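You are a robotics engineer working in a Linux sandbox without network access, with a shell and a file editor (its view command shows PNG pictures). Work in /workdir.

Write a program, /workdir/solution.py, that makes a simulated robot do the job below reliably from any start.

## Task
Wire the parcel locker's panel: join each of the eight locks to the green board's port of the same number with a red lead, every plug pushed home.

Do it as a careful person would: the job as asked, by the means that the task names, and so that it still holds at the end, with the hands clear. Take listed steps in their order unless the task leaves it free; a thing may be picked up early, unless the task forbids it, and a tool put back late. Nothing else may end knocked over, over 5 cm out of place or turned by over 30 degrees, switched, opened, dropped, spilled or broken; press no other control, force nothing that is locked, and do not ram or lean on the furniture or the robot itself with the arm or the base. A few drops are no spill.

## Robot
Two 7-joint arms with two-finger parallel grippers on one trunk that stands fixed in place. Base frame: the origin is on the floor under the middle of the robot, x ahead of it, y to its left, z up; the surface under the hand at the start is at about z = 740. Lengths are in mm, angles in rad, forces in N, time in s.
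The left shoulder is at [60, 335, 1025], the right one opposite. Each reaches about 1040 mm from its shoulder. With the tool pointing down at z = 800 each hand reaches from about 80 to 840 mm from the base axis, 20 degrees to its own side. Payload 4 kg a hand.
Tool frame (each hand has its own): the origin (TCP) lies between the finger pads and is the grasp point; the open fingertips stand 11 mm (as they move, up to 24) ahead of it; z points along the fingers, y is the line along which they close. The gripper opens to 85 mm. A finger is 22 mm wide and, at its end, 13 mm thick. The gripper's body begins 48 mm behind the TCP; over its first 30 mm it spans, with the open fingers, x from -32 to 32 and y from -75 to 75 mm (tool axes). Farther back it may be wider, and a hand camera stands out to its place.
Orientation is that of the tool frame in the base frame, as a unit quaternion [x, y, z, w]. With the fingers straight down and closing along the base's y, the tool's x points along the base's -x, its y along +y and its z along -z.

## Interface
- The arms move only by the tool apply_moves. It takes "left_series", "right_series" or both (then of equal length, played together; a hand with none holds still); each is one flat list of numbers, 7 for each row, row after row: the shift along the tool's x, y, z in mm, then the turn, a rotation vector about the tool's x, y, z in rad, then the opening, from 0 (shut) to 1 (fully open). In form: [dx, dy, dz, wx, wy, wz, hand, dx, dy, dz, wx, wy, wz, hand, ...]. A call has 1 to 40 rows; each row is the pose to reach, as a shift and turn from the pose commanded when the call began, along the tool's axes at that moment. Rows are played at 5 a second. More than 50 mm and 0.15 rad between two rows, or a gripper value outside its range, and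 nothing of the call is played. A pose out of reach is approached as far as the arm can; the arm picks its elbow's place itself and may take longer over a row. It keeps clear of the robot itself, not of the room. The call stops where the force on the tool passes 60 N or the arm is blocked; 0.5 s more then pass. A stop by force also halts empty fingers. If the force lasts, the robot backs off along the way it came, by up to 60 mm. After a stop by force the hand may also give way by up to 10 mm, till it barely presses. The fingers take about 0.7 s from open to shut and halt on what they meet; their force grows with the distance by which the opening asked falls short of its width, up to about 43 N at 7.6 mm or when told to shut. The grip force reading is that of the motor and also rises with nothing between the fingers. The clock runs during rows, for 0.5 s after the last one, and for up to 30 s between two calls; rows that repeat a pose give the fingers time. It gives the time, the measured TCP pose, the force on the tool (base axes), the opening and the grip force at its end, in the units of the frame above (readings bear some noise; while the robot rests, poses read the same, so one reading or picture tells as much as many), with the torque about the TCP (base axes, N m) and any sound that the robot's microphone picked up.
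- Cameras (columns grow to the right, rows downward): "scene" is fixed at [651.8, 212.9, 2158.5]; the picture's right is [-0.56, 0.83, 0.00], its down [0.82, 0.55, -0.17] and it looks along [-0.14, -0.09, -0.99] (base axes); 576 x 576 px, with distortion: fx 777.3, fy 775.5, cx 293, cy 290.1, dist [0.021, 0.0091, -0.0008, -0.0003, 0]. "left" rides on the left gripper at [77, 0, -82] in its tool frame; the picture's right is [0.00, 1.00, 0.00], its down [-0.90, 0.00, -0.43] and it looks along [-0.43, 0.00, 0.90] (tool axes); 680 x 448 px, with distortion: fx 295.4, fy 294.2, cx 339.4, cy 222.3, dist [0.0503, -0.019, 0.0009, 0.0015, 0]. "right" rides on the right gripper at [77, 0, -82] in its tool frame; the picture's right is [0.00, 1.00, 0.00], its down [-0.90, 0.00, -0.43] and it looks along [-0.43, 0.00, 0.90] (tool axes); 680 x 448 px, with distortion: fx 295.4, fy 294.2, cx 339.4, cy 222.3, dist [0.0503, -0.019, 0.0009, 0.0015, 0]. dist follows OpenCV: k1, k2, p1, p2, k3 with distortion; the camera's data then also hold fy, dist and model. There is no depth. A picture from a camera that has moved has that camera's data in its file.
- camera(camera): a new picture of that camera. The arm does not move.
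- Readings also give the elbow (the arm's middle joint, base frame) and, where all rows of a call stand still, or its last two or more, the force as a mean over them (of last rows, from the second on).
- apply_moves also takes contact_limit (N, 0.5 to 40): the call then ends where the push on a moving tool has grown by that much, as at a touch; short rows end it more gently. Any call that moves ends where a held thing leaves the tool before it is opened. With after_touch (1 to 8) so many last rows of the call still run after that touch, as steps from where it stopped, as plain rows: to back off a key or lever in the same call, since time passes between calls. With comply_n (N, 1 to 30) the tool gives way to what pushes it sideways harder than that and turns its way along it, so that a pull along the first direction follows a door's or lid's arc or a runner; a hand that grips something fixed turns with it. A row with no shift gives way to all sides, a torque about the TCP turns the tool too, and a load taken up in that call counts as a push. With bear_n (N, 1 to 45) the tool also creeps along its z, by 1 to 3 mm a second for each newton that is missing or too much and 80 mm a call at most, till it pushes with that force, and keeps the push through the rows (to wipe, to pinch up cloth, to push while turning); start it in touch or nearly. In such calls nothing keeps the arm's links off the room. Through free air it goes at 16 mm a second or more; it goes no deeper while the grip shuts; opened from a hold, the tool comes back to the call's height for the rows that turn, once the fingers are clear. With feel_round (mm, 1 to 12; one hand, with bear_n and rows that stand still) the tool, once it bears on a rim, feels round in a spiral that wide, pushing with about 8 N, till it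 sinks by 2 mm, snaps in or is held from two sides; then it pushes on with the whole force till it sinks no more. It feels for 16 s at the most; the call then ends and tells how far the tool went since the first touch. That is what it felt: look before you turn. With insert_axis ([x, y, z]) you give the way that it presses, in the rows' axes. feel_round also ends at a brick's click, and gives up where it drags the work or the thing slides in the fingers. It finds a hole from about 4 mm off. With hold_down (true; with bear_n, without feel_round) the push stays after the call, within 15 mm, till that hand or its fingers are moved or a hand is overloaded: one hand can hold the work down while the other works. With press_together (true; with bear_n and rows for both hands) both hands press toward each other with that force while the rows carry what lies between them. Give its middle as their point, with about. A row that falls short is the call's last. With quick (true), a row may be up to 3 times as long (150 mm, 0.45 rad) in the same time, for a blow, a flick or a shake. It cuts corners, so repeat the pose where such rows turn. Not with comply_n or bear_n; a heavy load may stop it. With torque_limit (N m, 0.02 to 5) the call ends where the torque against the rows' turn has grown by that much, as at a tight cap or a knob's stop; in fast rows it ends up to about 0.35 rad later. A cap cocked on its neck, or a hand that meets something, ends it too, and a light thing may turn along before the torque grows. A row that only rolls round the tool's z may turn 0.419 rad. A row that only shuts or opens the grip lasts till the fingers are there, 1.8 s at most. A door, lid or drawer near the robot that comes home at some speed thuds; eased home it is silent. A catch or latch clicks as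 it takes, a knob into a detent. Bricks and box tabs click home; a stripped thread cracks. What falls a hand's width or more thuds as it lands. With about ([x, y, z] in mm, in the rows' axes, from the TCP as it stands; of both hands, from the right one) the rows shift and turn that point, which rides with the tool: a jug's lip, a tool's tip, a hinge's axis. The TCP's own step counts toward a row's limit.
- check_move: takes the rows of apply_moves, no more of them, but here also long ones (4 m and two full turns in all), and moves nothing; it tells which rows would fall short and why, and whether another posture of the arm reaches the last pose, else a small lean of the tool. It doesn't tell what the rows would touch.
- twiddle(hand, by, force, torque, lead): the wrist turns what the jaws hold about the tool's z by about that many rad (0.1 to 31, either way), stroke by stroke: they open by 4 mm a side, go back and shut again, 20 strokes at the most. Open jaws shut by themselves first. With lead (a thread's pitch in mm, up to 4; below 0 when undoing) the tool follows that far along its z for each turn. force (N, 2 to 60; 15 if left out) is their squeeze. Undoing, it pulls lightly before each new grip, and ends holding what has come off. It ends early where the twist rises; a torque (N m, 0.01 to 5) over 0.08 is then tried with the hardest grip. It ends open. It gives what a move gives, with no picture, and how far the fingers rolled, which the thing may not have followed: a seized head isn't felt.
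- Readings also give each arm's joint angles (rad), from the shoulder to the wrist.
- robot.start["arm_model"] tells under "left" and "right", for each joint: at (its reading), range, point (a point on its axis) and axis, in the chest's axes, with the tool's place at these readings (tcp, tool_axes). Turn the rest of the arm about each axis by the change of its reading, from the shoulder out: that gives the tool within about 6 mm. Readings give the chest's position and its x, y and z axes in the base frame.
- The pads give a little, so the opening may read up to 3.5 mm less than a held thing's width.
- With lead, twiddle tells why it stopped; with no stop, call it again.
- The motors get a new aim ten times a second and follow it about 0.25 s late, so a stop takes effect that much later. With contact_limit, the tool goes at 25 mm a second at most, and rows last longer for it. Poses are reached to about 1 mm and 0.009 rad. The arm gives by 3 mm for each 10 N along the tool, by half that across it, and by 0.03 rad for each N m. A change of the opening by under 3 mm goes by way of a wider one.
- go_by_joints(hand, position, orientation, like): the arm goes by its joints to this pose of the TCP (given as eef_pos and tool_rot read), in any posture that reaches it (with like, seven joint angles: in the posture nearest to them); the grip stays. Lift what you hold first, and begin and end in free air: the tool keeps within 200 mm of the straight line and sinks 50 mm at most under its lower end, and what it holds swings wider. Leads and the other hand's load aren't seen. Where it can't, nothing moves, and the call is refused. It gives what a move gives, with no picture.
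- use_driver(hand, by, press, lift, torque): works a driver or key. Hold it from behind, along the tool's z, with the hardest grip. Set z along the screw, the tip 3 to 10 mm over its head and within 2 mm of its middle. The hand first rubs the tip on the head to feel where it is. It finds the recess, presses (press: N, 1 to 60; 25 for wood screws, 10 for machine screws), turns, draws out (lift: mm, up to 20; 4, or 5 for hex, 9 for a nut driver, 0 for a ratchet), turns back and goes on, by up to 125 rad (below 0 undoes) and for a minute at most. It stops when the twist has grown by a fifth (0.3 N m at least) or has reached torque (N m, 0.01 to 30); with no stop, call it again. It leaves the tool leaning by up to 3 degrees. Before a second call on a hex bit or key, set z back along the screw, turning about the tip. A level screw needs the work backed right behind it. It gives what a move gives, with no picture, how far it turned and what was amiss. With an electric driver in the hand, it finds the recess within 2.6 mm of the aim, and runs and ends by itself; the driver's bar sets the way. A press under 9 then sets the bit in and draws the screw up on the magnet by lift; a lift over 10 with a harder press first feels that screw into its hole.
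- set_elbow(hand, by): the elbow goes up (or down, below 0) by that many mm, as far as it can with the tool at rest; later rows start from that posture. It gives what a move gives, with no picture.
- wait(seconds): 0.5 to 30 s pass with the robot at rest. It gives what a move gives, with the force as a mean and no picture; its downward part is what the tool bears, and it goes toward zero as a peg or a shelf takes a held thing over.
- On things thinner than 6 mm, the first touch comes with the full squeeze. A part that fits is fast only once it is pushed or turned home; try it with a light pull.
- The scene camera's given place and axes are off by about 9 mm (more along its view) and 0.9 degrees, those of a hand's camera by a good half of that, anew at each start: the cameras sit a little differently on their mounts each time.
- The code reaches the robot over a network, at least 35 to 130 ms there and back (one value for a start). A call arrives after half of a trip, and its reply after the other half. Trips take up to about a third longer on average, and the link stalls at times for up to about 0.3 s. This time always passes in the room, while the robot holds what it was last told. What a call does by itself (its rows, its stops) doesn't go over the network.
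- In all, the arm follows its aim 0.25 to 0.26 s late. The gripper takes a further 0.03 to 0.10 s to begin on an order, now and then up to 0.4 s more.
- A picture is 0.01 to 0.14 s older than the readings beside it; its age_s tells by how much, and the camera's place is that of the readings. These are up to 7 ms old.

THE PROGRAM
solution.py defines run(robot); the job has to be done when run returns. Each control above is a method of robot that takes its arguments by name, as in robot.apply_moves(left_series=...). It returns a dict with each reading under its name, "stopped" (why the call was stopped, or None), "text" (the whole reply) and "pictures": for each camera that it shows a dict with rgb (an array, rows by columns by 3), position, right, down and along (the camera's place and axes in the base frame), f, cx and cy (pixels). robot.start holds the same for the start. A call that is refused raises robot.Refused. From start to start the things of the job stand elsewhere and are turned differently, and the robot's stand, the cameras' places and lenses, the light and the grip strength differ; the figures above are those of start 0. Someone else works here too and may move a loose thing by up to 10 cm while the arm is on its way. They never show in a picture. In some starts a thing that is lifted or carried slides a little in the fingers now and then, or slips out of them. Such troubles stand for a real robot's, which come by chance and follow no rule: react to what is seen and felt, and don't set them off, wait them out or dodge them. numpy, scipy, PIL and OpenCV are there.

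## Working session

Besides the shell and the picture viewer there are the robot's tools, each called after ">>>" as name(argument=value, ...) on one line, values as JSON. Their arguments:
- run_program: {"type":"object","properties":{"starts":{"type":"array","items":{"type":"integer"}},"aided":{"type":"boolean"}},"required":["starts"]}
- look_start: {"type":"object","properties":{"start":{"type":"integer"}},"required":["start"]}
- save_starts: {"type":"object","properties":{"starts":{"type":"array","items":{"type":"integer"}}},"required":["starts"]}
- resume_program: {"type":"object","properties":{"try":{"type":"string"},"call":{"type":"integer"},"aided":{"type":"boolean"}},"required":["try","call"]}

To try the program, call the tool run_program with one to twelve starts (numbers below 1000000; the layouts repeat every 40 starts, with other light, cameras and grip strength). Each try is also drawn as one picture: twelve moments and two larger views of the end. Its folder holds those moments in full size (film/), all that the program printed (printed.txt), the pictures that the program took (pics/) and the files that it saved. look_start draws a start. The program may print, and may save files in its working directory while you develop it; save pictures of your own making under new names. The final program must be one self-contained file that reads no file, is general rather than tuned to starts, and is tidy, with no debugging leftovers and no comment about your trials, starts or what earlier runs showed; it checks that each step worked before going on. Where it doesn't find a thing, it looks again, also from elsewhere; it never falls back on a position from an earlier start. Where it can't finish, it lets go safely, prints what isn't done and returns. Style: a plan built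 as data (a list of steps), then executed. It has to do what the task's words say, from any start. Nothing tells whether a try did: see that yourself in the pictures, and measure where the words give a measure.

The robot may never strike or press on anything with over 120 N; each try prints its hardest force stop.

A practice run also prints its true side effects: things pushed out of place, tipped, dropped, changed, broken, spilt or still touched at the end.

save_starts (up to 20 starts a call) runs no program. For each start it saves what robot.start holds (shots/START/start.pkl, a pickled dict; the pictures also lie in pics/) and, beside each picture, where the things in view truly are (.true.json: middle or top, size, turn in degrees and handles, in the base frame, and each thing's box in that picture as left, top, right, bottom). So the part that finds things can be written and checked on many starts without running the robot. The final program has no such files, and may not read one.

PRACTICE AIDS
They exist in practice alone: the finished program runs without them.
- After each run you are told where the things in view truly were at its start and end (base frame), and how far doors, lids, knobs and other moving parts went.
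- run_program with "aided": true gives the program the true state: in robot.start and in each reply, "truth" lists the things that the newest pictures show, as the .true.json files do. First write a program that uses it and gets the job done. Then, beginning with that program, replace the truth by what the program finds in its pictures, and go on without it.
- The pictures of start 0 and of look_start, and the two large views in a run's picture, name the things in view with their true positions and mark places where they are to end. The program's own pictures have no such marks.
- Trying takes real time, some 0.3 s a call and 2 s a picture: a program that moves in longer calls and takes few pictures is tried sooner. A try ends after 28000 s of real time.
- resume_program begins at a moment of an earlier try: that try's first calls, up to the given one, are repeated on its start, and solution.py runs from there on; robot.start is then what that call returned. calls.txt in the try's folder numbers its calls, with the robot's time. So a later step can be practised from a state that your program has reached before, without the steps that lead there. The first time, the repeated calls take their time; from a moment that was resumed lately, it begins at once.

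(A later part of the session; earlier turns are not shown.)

View /workdir/v/a.png

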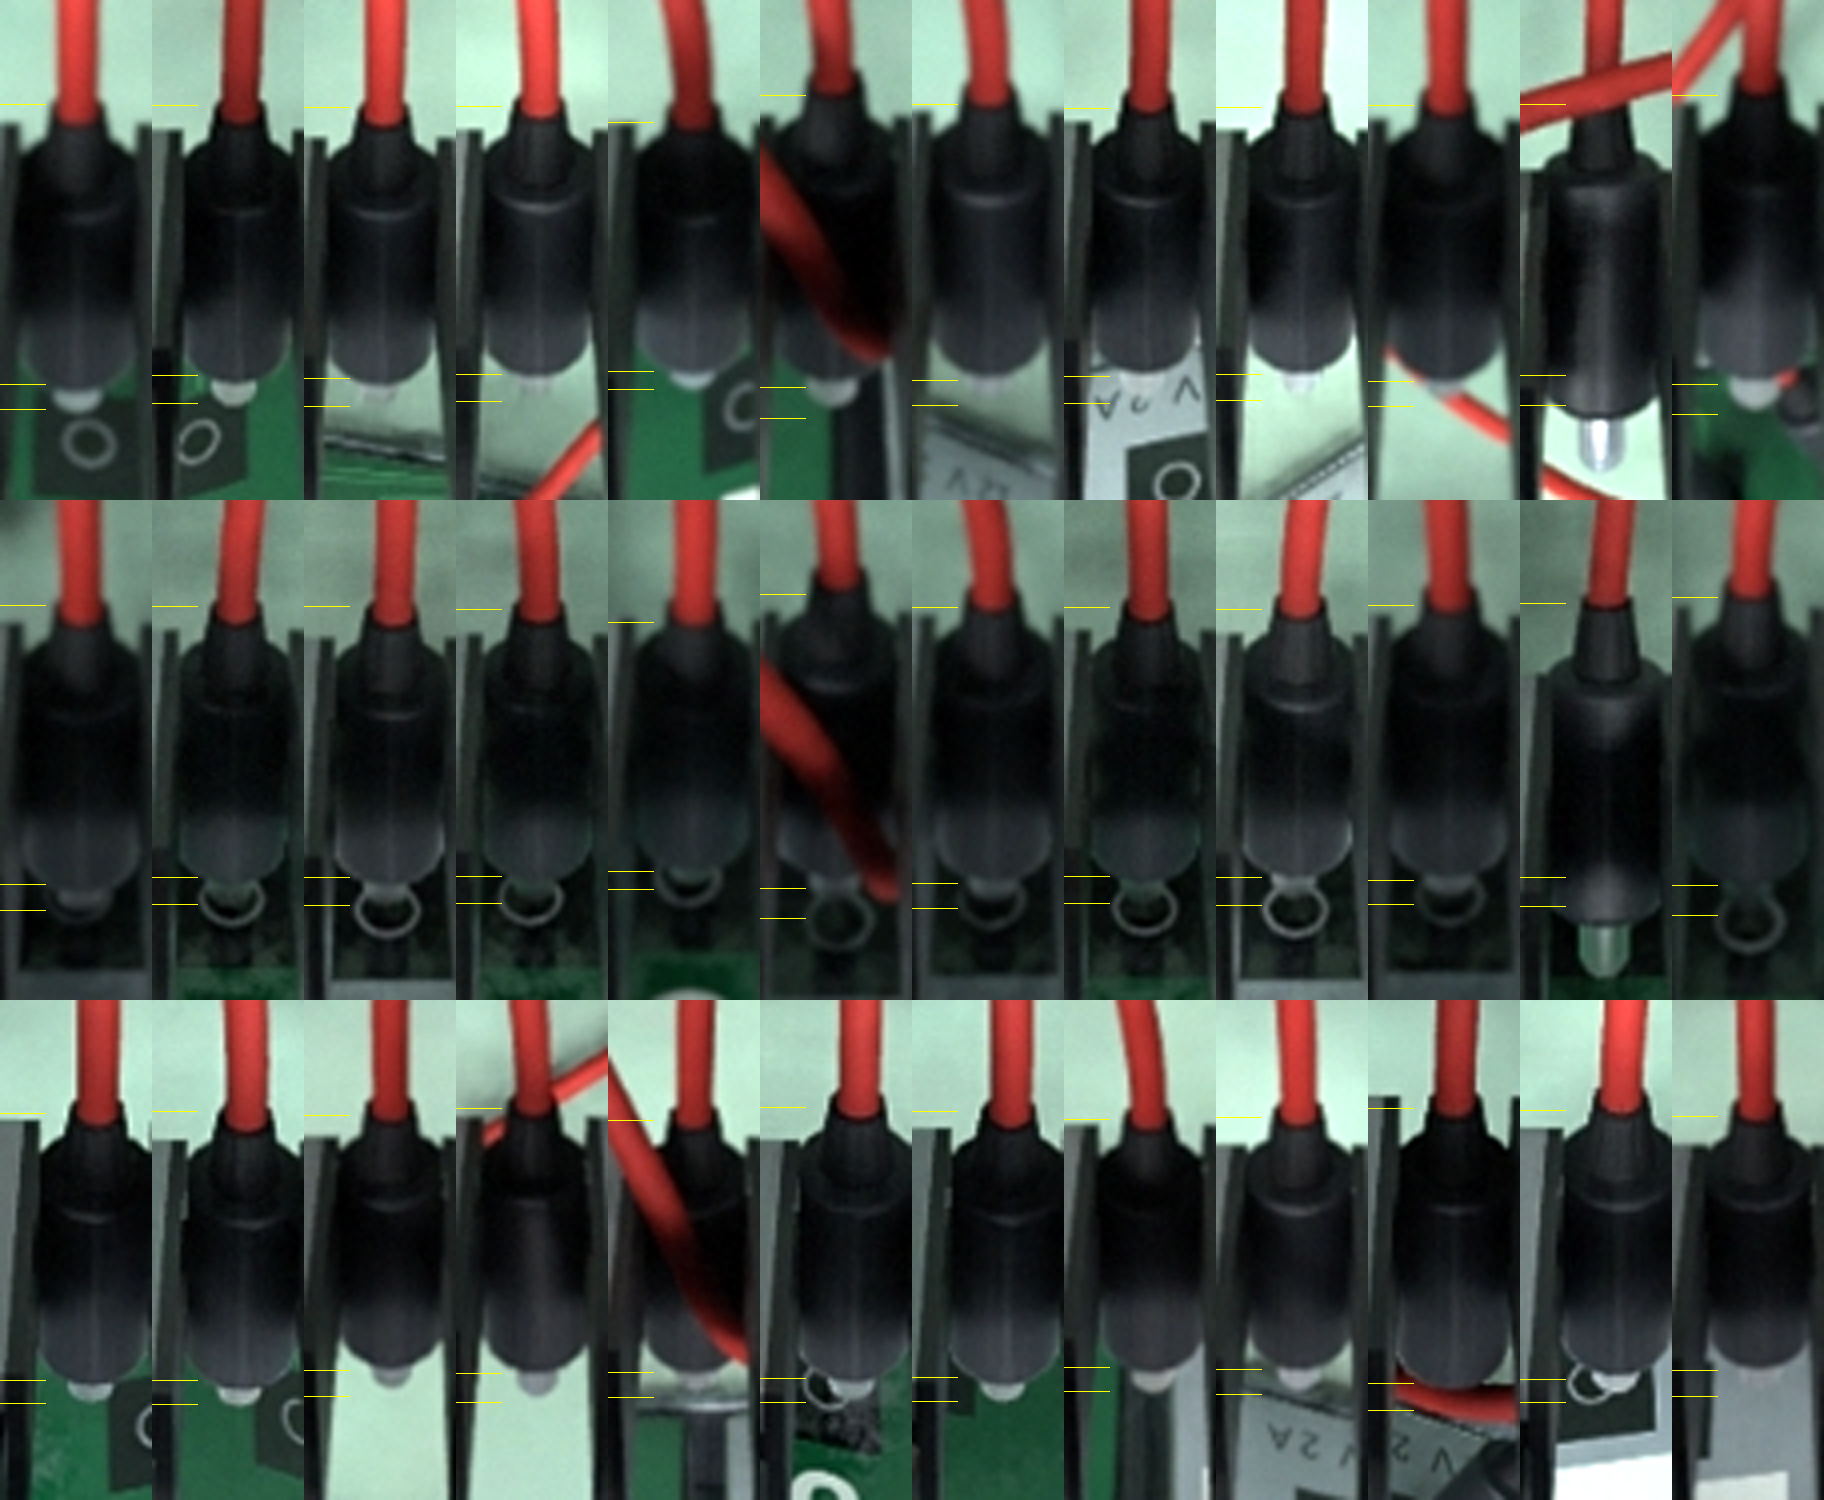

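```bash
cd /workdir && ls && wc -l src/*.py dev.py devlib.py && cat src/a_geom.py src/b_panel.py
```

```text
__pycache__
a.py
brief.sh
build.sh
dev.py
devlib.py
exp.py
geo.py
mont.py
pics
runs
shots
show.py
solution.py
src
src_old
start0
t1.py
t2.py
t3.py
t4.py
t5.py
v
  127 src/a_geom.py
  144 src/b_panel.py
  119 src/c_arms.py
  177 src/d_plugs.py
  111 src/e_cables.py
   97 src/f_scene.py
   80 src/g_grasp.py
  197 src/h_job.py
   61 dev.py
   65 devlib.py
 1178 total
"""Wires the parcel locker's panel: one red lead from each lock to the port of the same number.

Lengths are in mm. Once the panel is found, places are given in the bench frame: its origin lies on the
table under the middle of the socket row, x points into the sockets, y to the left and z up.
"""
from collections import namedtuple
from functools import lru_cache

import cv2
import numpy as np
from scipy import fft, ndimage, optimize
from scipy.spatial import cKDTree
from scipy.spatial.transform import Rotation

HANDS = ("left", "right")
SIDE = {"left": 1.0, "right": -1.0}
X, Y, Z = np.eye(3)
TABLE_Z = 740.0
FULL_OPENING = 85.0

# The panel's face: where the sockets are along y, and their height over the table.
PORT_Y = {n: 119.0 - 34.0 * (n - 1) for n in range(1, 9)}
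LOCK_Y = {1: 361.0, 2: 299.0, 3: 237.0, 4: 175.0, 5: -175.0, 6: -237.0, 7: -299.0, 8: -361.0}
SOCKET_Y = {**{("port", n): y for n, y in PORT_Y.items()}, **{("lock", n): y for n, y in LOCK_Y.items()}}
SOCKET_Z = 36.0
RING_RADIUS = 3.7

# A plug, along its axis from its middle: the cable's start, the body's ends and the pin's tip.
TAIL, BODY, TIP = -22.5, 14.0, 23.5
PLUG_RADIUS = 6.0


# ---------------------------------------------------------------- geometry

def unit(v):
    v = np.asarray(v, float)
    return v / np.linalg.norm(v, axis=-1, keepdims=True)


def wrap(angle):
    return (angle + np.pi) % (2 * np.pi) - np.pi


def direction(yaw, pitch=0.0):
    yaw, pitch = np.broadcast_arrays(yaw, pitch)
    return np.stack([np.cos(yaw) * np.cos(pitch), np.sin(yaw) * np.cos(pitch), np.sin(pitch)], -1)


def tool_axes(yaw, tilt):
    """Fingers down and leaning by `tilt` towards the heading `yaw`, with the camera behind them."""
    return Rotation.from_euler("ZY", [yaw, -tilt]).as_matrix() @ np.diag([-1.0, 1.0, -1.0])


def box_corners(*spans):
    return np.stack(np.meshgrid(*spans), -1).reshape(-1, 3)


class Frame:
    """An upright frame, by its origin and yaw in the base frame."""

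    def __init__(self, x=0.0, y=0.0, z=0.0, yaw=0.0):
        self.values = np.array([x, y, z, yaw], float)
        self.origin, self.yaw = self.values[:3], float(yaw)
        self.axes = Rotation.from_euler("z", yaw).as_matrix()

    def to_base(self, x, y, z):
        return self.origin + np.stack(np.broadcast_arrays(x, y, z), -1) @ self.axes.T

    def shifted(self, x, y, yaw=0.0):
        return Frame(*self.to_base(x, y, 0.0), self.yaw + yaw)

    def local(self, position, axes):
        return (np.asarray(position, float) - self.origin) @ self.axes, self.axes.T @ axes


class View:
    """An undistorted picture with its camera; `mount` corrects the camera's turn and place in its own axes."""

    def __init__(self, picture, mount=np.zeros(6), frame=Frame()):
        self.matrix = np.array([[picture["f"], 0, picture["cx"]],
                                [0, picture.get("fy", picture["f"]), picture["cy"]], [0, 0, 1]], float)
        raw = np.ascontiguousarray(picture["rgb"]).astype(np.float32)
        height, width = raw.shape[:2]
        x, y = cv2.initUndistortRectifyMap(self.matrix, np.array(picture.get("dist", np.zeros(5)), float), None,
                                           self.matrix, (width, height), cv2.CV_32FC1)
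        self.rgb = np.maximum(cv2.remap(raw, x, y, cv2.INTER_CUBIC, borderMode=cv2.BORDER_REPLICATE), 0)
        self.clear = ((x > 1) & (x < width - 2) & (y > 1) & (y < height - 2)).astype(np.float32)
        u, _, vt = np.linalg.svd(np.array([picture["right"], picture["down"], picture["along"]], float).T)
        self.given = frame.local(picture["position"], u @ vt)
        self.set_mount(mount)

    def set_mount(self, mount):
        position, axes = self.given
        self.position, self.axes = position + axes @ mount[3:], axes @ Rotation.from_rotvec(mount[:3]).as_matrix()

    def project(self, points):
        c = (np.asarray(points, float) - self.position) @ (self.axes @ self.matrix.T)
        return np.clip(c[..., :2] / np.maximum(c[..., 2:], 1e-3), -3000, 3000)

    def sample(self, points, image, cubic=False):
        """An image's values at a two-dimensional array of points; zero outside it."""
        pixels = self.project(points).astype(np.float32)
        return cv2.remap(image, pixels, None, cv2.INTER_CUBIC if cubic else cv2.INTER_LINEAR)

    def level(self, image, xs, ys, z):
        """An image as it falls on an even grid at the height z, rows along x and columns along y."""
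        grid = np.array([[0, xs[1] - xs[0], xs[0]], [ys[1] - ys[0], 0, ys[0]], [0, 0, z]], float)
        grid[:, 2] -= self.position
        return cv2.warpPerspective(image, self.matrix @ self.axes.T @ grid, (len(ys), len(xs)),
                                   flags=cv2.INTER_LINEAR | cv2.WARP_INVERSE_MAP)

    def hide(self, corners):
        """Marks what a convex thing with these corners covers as not seen."""
        cv2.fillConvexPoly(self.clear, cv2.convexHull(self.project(corners).round().astype(np.int32)), 0)

    def hide_fingers(self, position, axes, opening):
        half, tip = opening / 2, finger_length(opening)
        for side in (-1, 1):
            for spans in (((-12, 12), (half - 1.5, half + 11), (tip - 42, tip + 0.5)),
                          ((-20, 20), (half - 3, half + 34), (-62, tip - 42))):
                self.hide(position + (box_corners(*spans) * [1, side, 1]) @ axes.T)
        self.hide(position + box_corners((-32, 32), (-75, 75), (-62, -55)) @ axes.T)


def finger_length(opening):
    """How far the fingertips stand ahead of the grasp point."""
    return float(np.interp(opening, [0, 13, 30, 50, 70, 85], [24.3, 24.3, 23.3, 21.0, 16.3, 11.0]))


# ---------------------------------------------------------------- finding the panel

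def face_pattern(y, z):
    """Rough brightness and greenness of the panel's face at a grid of places."""
    grey, green = np.full(y.shape, 0.15, np.float32), np.zeros(y.shape, np.float32)

    def box(middle, half, low, high):
        return (abs(y - middle) < half) & (z - SOCKET_Z > low) & (z - SOCKET_Z < high)

    board = box(0, 139, -27, 42)
    grey[board], green[board] = 0.25, 1.0
    for middle in PORT_Y.values():
        grey[box(middle, 5, 14, 29)], green[box(middle, 5, 14, 29)] = 0.6, 0.4
    for middle in LOCK_Y.values():
        grey[box(middle, 26.5, -27, 44)] = 0.6
        grey[box(middle, 22, 14, 40)] = 0.9
    for middle in SOCKET_Y.values():
        grey[box(middle, 9, -9, 9)], green[box(middle, 9, -9, 9)] = 0.15, 0.1
    return np.dstack([grey, green])


def face_channels(view):
    rgb = cv2.GaussianBlur(view.rgb, (0, 0), 0.8)
    green = (rgb[..., 1] - rgb[..., 0]) / (rgb[..., 1] + rgb[..., 0] + 25)
    return np.dstack([np.log(rgb.mean(2) / 100 + 0.2), green, view.clear]).astype(np.float32)


def slide_pattern(view, channels, panel, pattern, step, reach):
    """Correlation of the picture with the face's pattern, for shifts up to `reach` along the panel."""
    y = -388 - reach + step * np.arange(pattern.shape[1] + 2 * int(reach / step))
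    values = view.sample(panel.to_base(0.0, *np.meshgrid(y, np.arange(12, 78, step))), channels)
    seen = (values[..., 2] > 0.99).astype(np.float32)
    ones = np.ones(pattern.shape[:2], np.float32)
    size = fft.next_fast_len(len(y), True)

    def total(a, b):
        spectrum = (fft.rfft(a, size) * np.conj(fft.rfft(b, size))).sum(0)
        return fft.irfft(spectrum, size)[:a.shape[1] - b.shape[1] + 1].astype(float)

    count = np.maximum(total(seen, ones), 1.0)
    score = 0.0
    for c in range(2):
        a, b = values[..., c] * seen, pattern[..., c]
        sum_a, sum_b = total(a, ones), total(seen, b)
        spread = (total(a * a, ones) - sum_a ** 2 / count) * (total(seen, b * b) - sum_b ** 2 / count)
        score = score + 0.5 * (total(a, b) - sum_a * sum_b / count) / np.sqrt(np.maximum(spread, 1.0))
    return score * np.minimum(1.0, count / (0.35 * ones.size))


def search_panel(views, around, depths, yaws, step, reach):
    """The best-fitting panel among those shifted and turned from `around`, with its score."""
    pattern = face_pattern(*np.meshgrid(np.arange(-388, 388, step), np.arange(12, 78, step)))
    pattern = cv2.GaussianBlur(pattern, (0, 0), 0.7)
    channels = [face_channels(view) for view in views]
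    best = (around, -1.0)
    for yaw in yaws:
        for depth in depths:
            panel = around.shifted(depth, 0.0, yaw)
            score = np.mean([slide_pattern(v, c, panel, pattern, step, reach) for v, c in zip(views, channels)], 0)
            if score.max() > best[1]:
                best = (panel.shifted(0.0, score.argmax() * step - reach), score.max())
    return best


def find_panel(views):
    """The bench frame, searched over the whole table ahead, and how well the panel's face fits there."""
    ahead = Frame(650.0, 0.0, TABLE_Z)
    panel, _ = search_panel(views, ahead, np.arange(-240, 241, 12), np.radians(np.arange(-18, 19, 2)), 6.0, 300)
    return search_panel(views, panel, np.arange(-12, 13, 3), np.radians(np.arange(-2, 2.1, 0.5)), 3.0, 15)


def find_ring(view, image, panel, y, reach):
    """Pixel of the bright ring of the socket near y, or None. A wide search also asks for its dark square."""
    step, half = 0.25, (12.0 if reach > 4 else 6.0)
    dy, dz = np.meshgrid(*2 * [np.arange(-half, half + step / 2, step)])
    model = np.exp(-0.5 * ((np.hypot(dy, dz) - RING_RADIUS) / 0.7) ** 2) + 0.6 * (np.maximum(abs(dy), abs(dz)) > 9)
    dy, dz = np.meshgrid(*2 * [np.arange(-half - reach, half + reach + step / 2, step)])
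    points = panel.to_base(0.0, y + dy, SOCKET_Z + dz)
    if view.sample(points[::8, ::8], view.clear).min() < 0.99:
        return None
    score = cv2.matchTemplate(view.sample(points, image, cubic=True), model.astype(np.float32), cv2.TM_CCOEFF_NORMED)
    row, col = np.unravel_index(np.argmax(score), score.shape)
    if score[row, col] < 0.55 or not (0 < row < len(score) - 1 and 0 < col < len(score) - 1):
        return None

    def peak(a, b, c):
        return 0.5 * (a - c) / (a - 2 * b + c)

    dy = (col + peak(*score[row, col - 1:col + 2])) * step - reach
    dz = (row + peak(*score[row - 1:row + 2, col])) * step - reach
    return view.project(panel.to_base(0.0, y + dy, SOCKET_Z + dz))


def find_rings(view, panel, reach):
    """[(y, pixel)] of the sockets that the picture shows large enough."""
    image, found = np.log(view.rgb[..., 1] + 15), []
    for y in SOCKET_Y.values():
        corners = view.project(panel.to_base(0.0, y + np.array([0, 1, 0]), SOCKET_Z + np.array([0, 0, 1])))
        if np.linalg.svd(corners[1:] - corners[0])[1].min() > 0.6:
            pixel = find_ring(view, image, panel, y, reach)
            if pixel is not None:
                found.append((y, pixel))
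    return found


def fit_mounts(sightings, panel):
    """Panel, both cameras' mounts and the median miss, from rings seen at many turns: [(hand, view, rings)]."""
    def unpack(x):
        return Frame(*x[:4]), {"left": x[4:10], "right": x[10:16]}

    def misses(x):
        model, mounts = unpack(x)
        out = []
        for hand, view, rings in sightings:
            view.set_mount(mounts[hand])
            sockets = model.to_base(0.0, [y for y, _ in rings], SOCKET_Z)
            out.append((view.project(sockets) - [pixel for _, pixel in rings]).ravel())
        return np.concatenate(out)

    weak = np.tile([5.0] * 3 + [0.01] * 3, 2)
    fit = optimize.least_squares(lambda x: np.r_[misses(x), x[4:] * weak, 0.3 * (x[2] - TABLE_Z)],
                                 np.r_[panel.values, np.zeros(12)],
                                 loss="soft_l1", f_scale=0.3, x_scale=np.r_[1, 1, 1, 0.005, 0.025 / weak])
    return (*unpack(fit.x), float(np.median(abs(misses(fit.x)))))


def calibrate(shots, panel):
    """The exact bench frame and the cameras' mounts from [(hand, view)], or None if these don't settle them."""
    for reach in (10.0, 5.0, 2.0):
        sightings = []
        for hand, view in shots:
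            near = search_panel([view], panel, np.arange(-21, 22, 3), [0.0], 3.0, 15)[0] if reach > 5 else panel
            rings = find_rings(view, near, reach)
            if rings:
                sightings.append((hand, view, rings))
        if not sightings:
            return None
        panel, mounts, miss = fit_mounts(sightings, panel)
        for hand, view in shots:
            view.set_mount(mounts[hand])
    enough = all(sum(len(rings) > 1 for h, _, rings in sightings if h == hand) >= 3 for hand in HANDS)
    return (panel, mounts) if enough and miss < 0.35 else None
```

```bash
cd /workdir && cat src/c_arms.py src/d_plugs.py
```

```text
# ---------------------------------------------------------------- moving

SHOULDER = np.array([60.0, 335.0, 1025.0])
UPPER_ARM, FOREARM, WRIST_TO_TCP = 421.0, 314.0, 310.0


class Arms:
    """Absolute moves of both hands, in `frame`, on top of the robot's relative rows."""

    def __init__(self, robot):
        self.robot, self.reply = robot, robot.start
        self.frame = Frame()
        self.heard = ""
        self.commanded = {hand: self.reading(hand) for hand in HANDS}
        self.grip = {hand: min(self.opening(hand), FULL_OPENING) for hand in HANDS}
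        self.mount = {hand: np.zeros(6) for hand in HANDS}
        self.lens = {hand: (robot.start["pictures"][hand]["position"] - position) @ axes
                     for hand, (position, axes) in self.commanded.items()}

    def reading(self, hand):
        return (np.array(self.reply[hand + "_eef_pos"], float),
                Rotation.from_quat(self.reply[hand + "_tool_rot"]).as_matrix())

    def pose(self, hand):
        return self.frame.local(*self.reading(hand))

    def aim(self, hand):
        return self.frame.local(*self.commanded[hand])

    def opening(self, hand):
        return float(self.reply[hand + "_opening"])

    def force(self, hand):
        return np.array(self.reply[hand + "_wrist_force"], float) @ self.frame.axes

    def listen(self, reply):
        self.heard += " " + str(reply.get("heard") or "")
        return reply

    def look(self, hand):
        view = View(self.listen(self.robot.camera(camera=hand))["pictures"][hand], self.mount[hand], self.frame)
        view.hide_fingers(*self.pose(hand), self.opening(hand))
        return view

    def eye(self, hand, x, y, z, yaw=0.0, tilt=0.0):
        """The waypoint that puts the open hand's camera at a place; the angles are in degrees."""
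        axes = tool_axes(np.radians(yaw), np.radians(tilt))
        return np.array([x, y, z], float) - axes @ self.lens[hand], axes, FULL_OPENING

    def strain(self, hand, position, axes):
        """Zero for an easy pose; grows as the arm nears its full stretch or its wrist straightens."""
        tool = self.frame.axes @ axes[:, 2]
        span = self.frame.to_base(*position) - WRIST_TO_TCP * tool - SHOULDER * [1, SIDE[hand], 1]
        length = np.linalg.norm(span)
        bend = np.arccos(np.clip((length ** 2 + FOREARM ** 2 - UPPER_ARM ** 2) / (2 * length * FOREARM), -1, 1))
        forearm = direction(np.arctan2(span[1], span[0]), np.arcsin(span[2] / length) - bend)
        wrist = np.arccos(np.clip(forearm @ tool, -1, 1)) * (1 if tool[:2] @ unit(span[:2]) < np.hypot(*forearm[:2]) else -1)
        return max(0.0, (length - 690) / 15) ** 2 + max(0.0, (0.35 - wrist) / 0.1) ** 2

    def samples(self, hand, waypoints, step):
        """Poses and openings, one a row, through waypoints (position, axes, opening); None keeps a value."""
        (position, axes), grip = self.commanded[hand], self.grip[hand]
        out = []
        for to_position, to_axes, to_grip in waypoints:
            to_position = position if to_position is None else self.frame.to_base(*to_position)
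            to_axes = axes if to_axes is None else self.frame.axes @ to_axes
            grip = grip if to_grip is None else to_grip
            turn = Rotation.from_matrix(axes.T @ to_axes).as_rotvec()
            count = int(np.ceil(max(np.linalg.norm(to_position - position) / step,
                                    np.linalg.norm(turn) / min(0.13, step / 200), 1e-3)))
            for k in np.arange(1, count + 1) / count:
                out.append((position + k * (to_position - position),
                            axes @ Rotation.from_rotvec(k * turn).as_matrix(), grip))
            position, axes = to_position, to_axes
        return out

    def move(self, paths, step=45.0, **options):
        """Plays {hand: waypoints}; returns why the robot stopped early, or None."""
        samples = {hand: self.samples(hand, waypoints, step) for hand, waypoints in paths.items()}
        length = max(len(s) for s in samples.values())
        samples = {hand: s + s[-1:] * (length - len(s)) for hand, s in samples.items()}
        for first in range(0, length, 40):
            series = {}
            for hand, poses in samples.items():
                position, axes = self.commanded[hand]
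                rows = [[*axes.T @ (p - position), *Rotation.from_matrix(axes.T @ a).as_rotvec(), g / FULL_OPENING]
                        for p, a, g in poses[first:first + 40]]
                series[hand + "_series"] = [float(x) for x in np.ravel(rows)]
            self.reply = self.listen(self.robot.apply_moves(**series, **options))
            stopped = self.reply["stopped"] or ("out of reach" if "out of reach" in self.reply["text"] else None)
            for hand, poses in samples.items():
                position, axes, self.grip[hand] = poses[first:first + 40][-1]
                at, turned = self.reading(hand)
                if np.linalg.norm(at - position) > 15 or Rotation.from_matrix(axes.T @ turned).magnitude() > 0.08:
                    stopped = stopped or "fell short"
                self.commanded[hand] = (position, axes)
            if stopped:
                self.commanded.update({hand: self.reading(hand) for hand in samples})
                return stopped
        return None

    def unwind(self, hand, waypoint):
        """Goes to a waypoint in free air by the joints, into the posture with the elbow up and the wrist unflipped."""
        position, axes, _ = waypoint
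        like = np.array([-0.1, 0.6, -0.4, 1.6, 0.3, 1.0, 2.5])
        try:
            self.reply = self.listen(self.robot.go_by_joints(
                hand=hand, position=self.frame.to_base(*position).tolist(),
                orientation=Rotation.from_matrix(self.frame.axes @ axes).as_quat().tolist(), like=like.tolist()))
        except self.robot.Refused:
            return False
        self.commanded[hand] = self.reading(hand)
        return True

    def twisted(self, hand):
        joints = self.reply[hand + "_joint angles"]
        return joints[1] < -0.1 or joints[5] < 0.05 or abs(joints[0]) > 1.7 or abs(joints[4]) > 2.0


# ---------------------------------------------------------------- finding plugs

Plug = namedtuple("Plug", "middle axis")
CELL = 2.0
GRID_X, GRID_Y = np.arange(-440.0, 1.0, CELL), np.arange(-560.0, 561.0, CELL)
SEATED_X = -14.0
OUTLINE_S, OUTLINE_T = np.meshgrid(np.arange(-33.0, 30.0, 0.9), np.arange(-9.9, 10.0, 0.9))


def seated(socket):
    return Plug(np.array([SEATED_X, SOCKET_Y[socket], SOCKET_Z]), X)


def add_shades(view):
    """Gives the view `shades`: how red and how grey each pixel is against the green mat, and whether it is seen."""
    rgb = view.rgb + 4
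    values = view.sample(box_corners(np.arange(-290, -15, 6), np.arange(-420, 421, 6), [0])[None],
                         np.dstack([rgb, view.clear]))[0]
    values = values[values[:, 3] > 0.99, :3]
    if len(values) == 0:
        values = rgb.reshape(-1, 3)
    rgb = rgb / np.median(values[values[:, 1] >= np.median(values[:, 1])], 0).astype(np.float32)
    red = np.clip((rgb[..., 0] - 1.3 * rgb[..., 1] - 0.06) / 0.6, 0, 1)
    soft = cv2.GaussianBlur(rgb, (0, 0), 0.6)
    tint = np.log(np.minimum(soft[..., 0], soft[..., 2]) / soft[..., 1])
    grey = np.clip((tint - 0.025) / 0.07, 0, 1)
    grey = np.maximum(grey, np.clip((0.72 - rgb[..., 1]) / 0.3, 0, 1) * np.clip(2 * cv2.GaussianBlur(grey, (0, 0), 1.0), 0, 1))
    grey *= np.clip(1 - 2 * red, 0, 1)
    view.shades = (np.dstack([red, grey, np.ones_like(red)]) * view.clear[..., None]).astype(np.float32)
    return view


def facing(view, plug):
    """A grid on the plane through the plug's axis that faces the camera, and the slant of the view to it."""
    ray = unit(plug.middle - view.position)
    along = float(np.clip(ray @ plug.axis, -0.9, 0.9))
    across = unit(np.cross(ray, plug.axis))
    points = plug.middle + OUTLINE_S[..., None] * plug.axis + OUTLINE_T[..., None] * across
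    return points, abs(along) / np.sqrt(1 - along ** 2)


def outline(slant):
    """How a plug and the start of its cable cover that grid, and how far each place is outside the plug."""
    s, t = OUTLINE_S, abs(OUTLINE_T)

    def outside(first, last, radius):
        bulge = slant * np.sqrt(np.maximum(radius ** 2 - t ** 2, 0))
        return np.maximum(t - radius, np.maximum(first - bulge - s, s - last - bulge) / np.hypot(1, slant))

    gap = np.minimum.reduce([outside(-BODY, BODY, 5.9), outside(TAIL, -BODY, 2.9), outside(BODY, TIP - 1.5, 2.4)])
    body = np.clip(0.5 - gap / 2.0, 0, 1)
    return body, np.clip(0.5 - (t - 2.0) / 2.0, 0, 1) * (s < -BODY) * (1 - body), gap


def plug_misses(views, plug, models):
    """How the pictures differ from a plug at this pose. Red in front of the plug hides it and counts little."""
    out = []
    for view, (body, cable, gap) in zip(views, models):
        red, grey, seen = np.moveaxis(view.sample(facing(view, plug)[0], view.shades), -1, 0)
        sharp = min(1.0, 230 / np.linalg.norm(plug.middle - view.position)) ** 2
        out.append(sharp * (grey - body * (seen - 0.8 * red)) * (gap < 3.5))
        out.append(sharp * 0.7 * (red - seen) * cable * (OUTLINE_S > -30))
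    return np.ravel(out)


def fit_plug(views, plug, hold=(0.0, 0.0, 0.4, 0.0, 0.4), rounds=6):
    """The pose near `plug` that fits the pictures best; `hold` ties x, y, z, yaw and pitch to the guess."""
    def pose(x):
        return Plug(x[:3], direction(x[3], x[4]))

    steps, hold = np.array([0.5, 0.5, 0.5, 0.025, 0.025]), np.array(hold)
    first = np.r_[plug.middle, np.arctan2(plug.axis[1], plug.axis[0]), np.arcsin(plug.axis[2])]
    x = first
    for _ in range(rounds):
        models = [outline(facing(view, pose(x))[1]) for view in views]
        misses = plug_misses(views, pose(x), models)
        slopes = np.stack([plug_misses(views, pose(x + d), models) - plug_misses(views, pose(x - d), models)
                           for d in np.diag(steps)], 1) / 2
        change = np.linalg.solve(slopes.T @ slopes + np.diag(hold + 0.3), slopes.T @ misses + hold * (x - first) / steps)
        x = x - steps * np.clip(1.4 * change, -4, 4)
        if abs(change).max() < 0.15:
            break
    return pose(x)


def plug_score(views, plug):
    """Near 1 where every picture that sees the place shows a plug there, with its red cable behind it."""
    parts, weights = [], []
    for view in views:
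        points, slant = facing(view, plug)
        body, cable, gap = outline(slant)
        red, grey, seen = np.moveaxis(view.sample(points, view.shades), -1, 0)
        core, rim, start = gap < -1.0, (gap > 1.5) & (gap < 4) & (OUTLINE_S > TAIL), cable > 0.7
        weight = np.mean((seen - 0.8 * red)[core])
        if weight > 0.15:
            filled = grey[core].mean() / weight
            rooted = (red[start].sum() + 0.5 * (1 - seen[start]).sum()) / max(start.sum(), 1)
            parts.append(filled * (0.6 + 0.4 * min(1.0, 1.3 * rooted)) - 0.6 * grey[rim].mean())
            weights.append(weight)
    return np.dot(parts, weights) / (np.sum(weights) + 0.15) if parts else 0.0


def showing(views, point):
    return [view for view in views if view.sample(point + np.outer([-1, 0, 1], 12 * X)[None], view.clear).max() > 0.9]


def covered(view, plugs):
    """The pixels that these plugs cover."""
    mask = np.zeros(view.clear.shape, np.uint8)
    for plug in plugs:
        points, slant = facing(view, plug)
        cv2.fillConvexPoly(mask, cv2.convexHull(view.project(points[outline(slant)[2] < 0.3]).round().astype(np.int32)), 1)
    return mask


def blot_out(view, plugs):
    """Marks the pixels of known plugs as hardly seen, so that they explain no other plug."""
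    red, grey, seen = np.moveaxis(view.shades, -1, 0)
    mask = covered(view, plugs) > 0
    view.shades = np.dstack([red, grey * ~mask, np.where(mask, np.minimum(seen, 0.3 + red), seen)])


def plug_guesses(views, z):
    """[(score, plug)] where the pictures, laid on the level z, look like a level plug."""
    red, grey, seen = np.moveaxis(sum(view.level(view.shades, GRID_X, GRID_Y, z) for view in views), -1, 0)
    filled = grey / (seen - 0.7 * red + 0.15)
    red, grey = red / (seen + 0.15), grey / (seen + 0.15)
    places = np.argwhere((cv2.blur(filled, (5, 5)) > 0.45) & (cv2.blur(grey, (21, 21)) < 0.6))
    if len(places) == 0:
        return []
    yaws = np.arange(0, 2 * np.pi, np.pi / 18)

    def mean(image, along, across):
        spots = box_corners(along, across, [0])
        shifts = (Rotation.from_euler("z", yaws[:, None]).as_matrix() @ spots.T)[:, :2] / CELL
        cells = places[:, None, :, None] + shifts.round().astype(int)
        return image[cells[:, :, 0].clip(0, len(GRID_X) - 1), cells[:, :, 1].clip(0, len(GRID_Y) - 1)].mean(-1)

    flanks = [mean(grey, [-16, -8, 0, 8, 16], [side]) for side in (-9, 9)]
    score = (0.6 * mean(filled, [-12, -6, 0, 6, 12], [-3.5, 0, 3.5]) + 0.15 * mean(filled, [-19, -16, 17, 20], [0])
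             + 0.3 * mean(red, [-25, -28, -31], [0]) - 0.3 * np.minimum(*flanks) - 0.15 * np.maximum(*flanks)
             - 0.15 * mean(grey, [-19, 19], [-6, 6]))
    guesses = []
    for k in np.argsort(-score.max(1)):
        middle = np.array([GRID_X[places[k, 0]], GRID_Y[places[k, 1]], z])
        if score[k].max() < 0.42 or len(guesses) > 40:
            break
        if all(np.linalg.norm(middle - other.middle) > 8 for _, other in guesses):
            guesses.append((score[k].max(), Plug(middle, direction(yaws[score[k].argmax()]))))
    return guesses


def find_plugs(views, filled):
    """[(score, plug)] of the loose plugs, best first; `filled` names the sockets that hold one."""
    kept = [view.shades for view in views]
    for view in views:
        blot_out(view, [seated(socket) for socket in filled])
    found = []
    for levels, least in (((6,), 0.7), ((6, 11), 0.5), ((6, 11, 17, 24, 32, 40, 48), 0.45)):
        guesses = sorted((g for z in levels for g in plug_guesses(views, z)), key=lambda g: -g[0])
        for _, guess in guesses[:40]:
            near = showing(views, guess.middle)
            if len(found) >= len(SOCKET_Y) - len(filled) or plug_score(near, guess) < least - 0.25:
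                continue
            plug = fit_plug(near, guess)
            score = plug_score(near, plug)
            if score > least and plug.middle[2] > 2 and all(np.linalg.norm(plug.middle - p.middle) > 9 for _, p in found):
                found.append((score, plug))
                for view in near:
                    blot_out(view, [plug])
        if len(found) >= len(SOCKET_Y) - len(filled):
            break
    for view, shades in zip(views, kept):
        view.shades = shades
    return [plug for _, plug in found]
```

```bash
cd /workdir && cat src/e_cables.py src/f_scene.py
```

```text
# ---------------------------------------------------------------- following cables

CABLE_LENGTH = 380.0
HALF_WAY = 24
STRIDE = CABLE_LENGTH / 2 / HALF_WAY
LEVELS = np.arange(-2.0, 75.0, 2.0)
Paths = namedtuple("Paths", "place yaw pitch turn cost parent")


class RedSpace:
    """For each place over the table, how much the pictures speak against a cable being there."""

    def __init__(self, views, plugs):
        self.low = np.array([GRID_X[0], GRID_Y[0], LEVELS[0]])
        self.cell = np.array([1.0, 1.0, LEVELS[1] - LEVELS[0]])
        xs, ys = np.arange(GRID_X[0], 12.0), np.arange(GRID_Y[0], GRID_Y[-1])
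        images = []
        for view in views:
            red = np.clip(view.shades[..., 0] / 0.7, 0, 1)
            seen = view.clear * np.maximum(red, 1 - 0.85 * covered(view, plugs))
            images.append(np.dstack([seen * (1 - red), seen]).astype(np.float32))
        self.misses = np.empty((len(xs), len(ys), len(LEVELS)), np.uint8)
        for k, z in enumerate(LEVELS):
            miss, seen = np.moveaxis(sum(view.level(image, xs, ys, z) for view, image in zip(views, images)), -1, 0)
            self.misses[..., k] = 100 * np.minimum(miss * 2.5 / np.maximum(seen, 2.5) + 0.6 * np.maximum(1.3 - seen, 0), 2.5)
        self.misses[[0, -1]] = self.misses[:, [0, -1]] = self.misses[..., [0, -1]] = 150

    def miss(self, points):
        cells = ((points - self.low) / self.cell + 0.5).astype(int).clip(0, np.array(self.misses.shape) - 1)
        return self.misses[cells[..., 0], cells[..., 1], cells[..., 2]] / 100.0


def follow(space, plug, width=260):
    """The likeliest ways of a plug's cable, stride by stride, to a little past its middle."""
    turns, dips = (np.radians(a).ravel() for a in np.meshgrid(np.arange(-35, 36, 5), np.arange(-12, 13, 6)))
    starts = plug.middle + TAIL * plug.axis + box_corners([0], [-1.5, 0, 1.5], [-2, 0, 2])
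    zero = np.zeros(len(starts))
    history = [Paths(starts, zero + np.arctan2(-plug.axis[1], -plug.axis[0]), zero - np.arcsin(plug.axis[2]),
                     zero, zero, zero.astype(int))]
    for k in range(HALF_WAY + 1):
        last = history[-1]
        yaw, pitch = last.yaw[:, None] + turns, last.pitch[:, None] + dips
        step = STRIDE * direction(yaw, pitch)
        place = last.place[:, None] + step
        loose = np.interp(CABLE_LENGTH / 2 - k * STRIDE, [25, 70], [0.2, 0.12])
        cost = (last.cost[:, None] + space.miss(place) + space.miss(place - step / 2)
                + 0.5 * ((turns - 0.6 * last.turn[:, None]) / loose) ** 2 * 0.6 + 0.25 * (dips / 0.105) ** 2 * 0.6
                + 0.5 * pitch ** 2 + 0.004 * np.minimum(place[..., 2], 20) + 0.2 * np.maximum(1 - place[..., 2], 0))
        order = np.argsort(cost, axis=None)[:12 * width]
        parent, branch = np.unravel_index(order, cost.shape)
        key = np.c_[place[parent, branch] / [2.5, 2.5, 3.5], yaw[parent, branch] / 0.17, pitch[parent, branch] / 0.25]
        keep = np.sort(np.unique(key.round().astype(int) @ 1024 ** np.arange(5), return_index=True)[1])[:width]
        parent, branch = parent[keep], branch[keep]
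        history.append(Paths(place[parent, branch], yaw[parent, branch], pitch[parent, branch], turns[branch],
                             cost[parent, branch], parent))
    return history


def trace_back(history, k, index):
    points = []
    for paths in history[k::-1]:
        points.append(paths.place[index])
        index = paths.parent[index]
    return np.array(points[::-1])


def join(first, second):
    """Cost and course of the best cable of the right length that unites the ways from two plugs."""
    best = (np.inf, None)
    for k, m in HALF_WAY + np.array([(-1, -1), (0, -1), (-1, 0), (0, 0), (1, 0), (0, 1), (1, 1)]):
        a, b = first[k], second[m]
        near = cKDTree(a.place).sparse_distance_matrix(cKDTree(b.place), 12.0, output_type="ndarray")
        i, j = near["i"], near["j"]
        if len(i) == 0:
            continue
        out, back, gap = direction(a.yaw[i], a.pitch[i]), direction(b.yaw[j], b.pitch[j]), b.place[j] - a.place[i]
        tangent = (out - back) / np.maximum(np.linalg.norm(out - back, axis=1, keepdims=True), 1e-6)
        along = (gap * tangent).sum(1)
        cost = (a.cost[i] + b.cost[j] + 0.12 * ((gap ** 2).sum(1) - along ** 2) + 0.02 * along ** 2
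                + 5.0 * np.maximum(np.linalg.norm(out + back, axis=1) - 0.35, 0) ** 2
                + 0.5 * (((k + m) * STRIDE + along - CABLE_LENGTH) / 4.0) ** 2 + 0.3 * (2 * HALF_WAY - k - m))
        n = cost.argmin()
        if cost[n] < best[0]:
            best = (cost[n], np.vstack([trace_back(first, k, i[n]), trace_back(second, m, j[n])[::-1]]))
    return best


def match(costs, unpaired):
    """The pairs of the cheapest pairing of all ends, and for any two ends what it would add to pair them."""
    @lru_cache(None)
    def best(ends):
        if not ends:
            return 0.0, ()
        first, rest = ends[0], ends[1:]
        total, pairs = best(rest)
        options = [(total + unpaired, pairs)]
        for k, other in enumerate(rest):
            if costs[first, other] < 2 * unpaired:
                total, pairs = best(rest[:k] + rest[k + 1:])
                options.append((total + costs[first, other], pairs + ((first, other),)))
        return min(options)

    ends = tuple(range(len(costs)))
    total, pairs = best(ends)
    regret = np.full(costs.shape, np.inf)
    for i in ends:
        for j in ends[i + 1:]:
            regret[i, j] = regret[j, i] = costs[i, j] + best(tuple(e for e in ends if e not in (i, j)))[0] - total
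    return pairs, regret


# ---------------------------------------------------------------- what lies on the bench

End = namedtuple("End", "plug socket")
Lead = namedtuple("Lead", "ends course cost margin")
UNTRACED, UNPAIRED, MEMORY = 60.0, 37.0, 14.0


def socket_miss(space, socket):
    """How much the pictures speak against a cable that leaves this socket's plug."""
    start = seated(socket).middle + TAIL * X
    ways = direction(*np.meshgrid(np.radians(np.arange(168, 193, 6)), np.radians([-8, 0, 8]))).reshape(-1, 1, 3)
    shifts = box_corners([0], [-1, 0, 1], [-1.5, 0.5])[:, None, None]
    return space.miss(start + shifts + np.arange(4, 19, 2)[:, None] * ways).mean(-1).min()


def change(a, b):
    """Grows from 0 to 1 with the way that a plug would have gone from pose a to pose b."""
    way = np.linalg.norm(a.middle - b.middle) + 15 * np.linalg.norm(a.axis - b.axis)
    return min(1.0, np.log1p((way / 6) ** 2) / 6)


class Scene:
    """The plugs, loose or in sockets, and which two of them belong to one lead."""

    def __init__(self, views, filled, earlier):
        self.views = views
        space = RedSpace(views, [])
        self.filled = {s for s in SOCKET_Y if socket_miss(space, s) < (0.75 if s in filled else 0.12)}
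        self.ends = ([End(seated(s), s) for s in SOCKET_Y if s in self.filled]
                     + [End(plug, None) for plug in find_plugs(views, self.filled)])
        space = RedSpace(views, [end.plug for end in self.ends])
        ways = [follow(space, end.plug) for end in self.ends]
        count = len(self.ends)
        traced, courses = np.full((count, count), UNTRACED), {}
        for i in range(count):
            for j in range(i + 1, count):
                cost, courses[i, j] = join(ways[i], ways[j])
                traced[i, j] = traced[j, i] = min(cost, UNTRACED)
        pairs, self.regret = match(traced + (self.recall(earlier) if earlier else self.as_coiled()), UNPAIRED)
        self.leads = []
        for i, j in pairs:
            rivals = np.delete(self.regret[i], [i, j])
            self.leads.append(Lead((i, j), courses[i, j] if traced[i, j] < UNTRACED else None, traced[i, j],
                                   rivals.min(initial=UNTRACED)))
        self.courses = {}
        for lead in self.leads:
            if lead.course is not None:
                self.courses.update({lead.ends[0]: lead.course, lead.ends[1]: lead.course[::-1]})
        for i, way in enumerate(ways):
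            self.courses.setdefault(i, trace_back(way, HALF_WAY, 0))

    def as_coiled(self):
        """Costs that favour pairs which lie side by side, as the ends of an unused lead do."""
        middles, axes = (np.reshape([end.plug[k] for end in self.ends], (-1, 3)) for k in range(2))
        gaps = middles[:, None] - middles
        along = (gaps * (axes[:, None] + axes)).sum(-1) / 2
        return np.minimum(5.0, ((np.linalg.norm(gaps, axis=-1) - 47) / 25) ** 2 + (along / 15) ** 2)

    def recall(self, earlier):
        """Costs that favour the earlier scene's pairs, as far as their plugs can be told again."""
        moved = 0.5 * MEMORY * np.reshape([[change(a.plug, b.plug) for b in earlier.ends] for a in self.ends],
                                          (len(self.ends), len(earlier.ends)))
        before = np.minimum(0.4 * earlier.regret, MEMORY)
        half = (moved[:, :, None] + before).min(1, initial=MEMORY)
        return (half[:, None] + moved).min(-1, initial=MEMORY)

    def at(self, socket):
        return next((i for i, end in enumerate(self.ends) if end.socket == socket), None)

    def lead_of(self, index):
        return next((lead for lead in self.leads if index in lead.ends), None)

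    def partner(self, index):
        lead = self.lead_of(index)
        return None if lead is None else sum(lead.ends) - index

    def wired(self, number):
        lock, port = self.at(("lock", number)), self.at(("port", number))
        return lock is not None and port is not None and self.partner(lock) == port

    def clutter(self, index):
        """Points (x, y, z, radius) on all cables and plugs but this plug and the start of its cable."""
        parts = [np.empty((0, 4))]
        for i, end in enumerate(self.ends):
            course = self.courses[i][2 * (i == index):HALF_WAY + 1]
            points = np.vstack([course[:-1] + k * np.diff(course, axis=0) for k in (0, 1 / 3, 2 / 3)])
            parts.append(np.c_[points, np.full(len(points), 2.0)])
            if i != index:
                parts.append(plug_points(end.plug))
        return np.vstack(parts)


def plug_points(plug):
    along = np.array([-20.0, -16, -9, -5, 0, 5, 9, 16, 21])
    return np.c_[plug.middle + along[:, None] * plug.axis, np.where(abs(along) < BODY, PLUG_RADIUS + 0.3, 3.0)]
```

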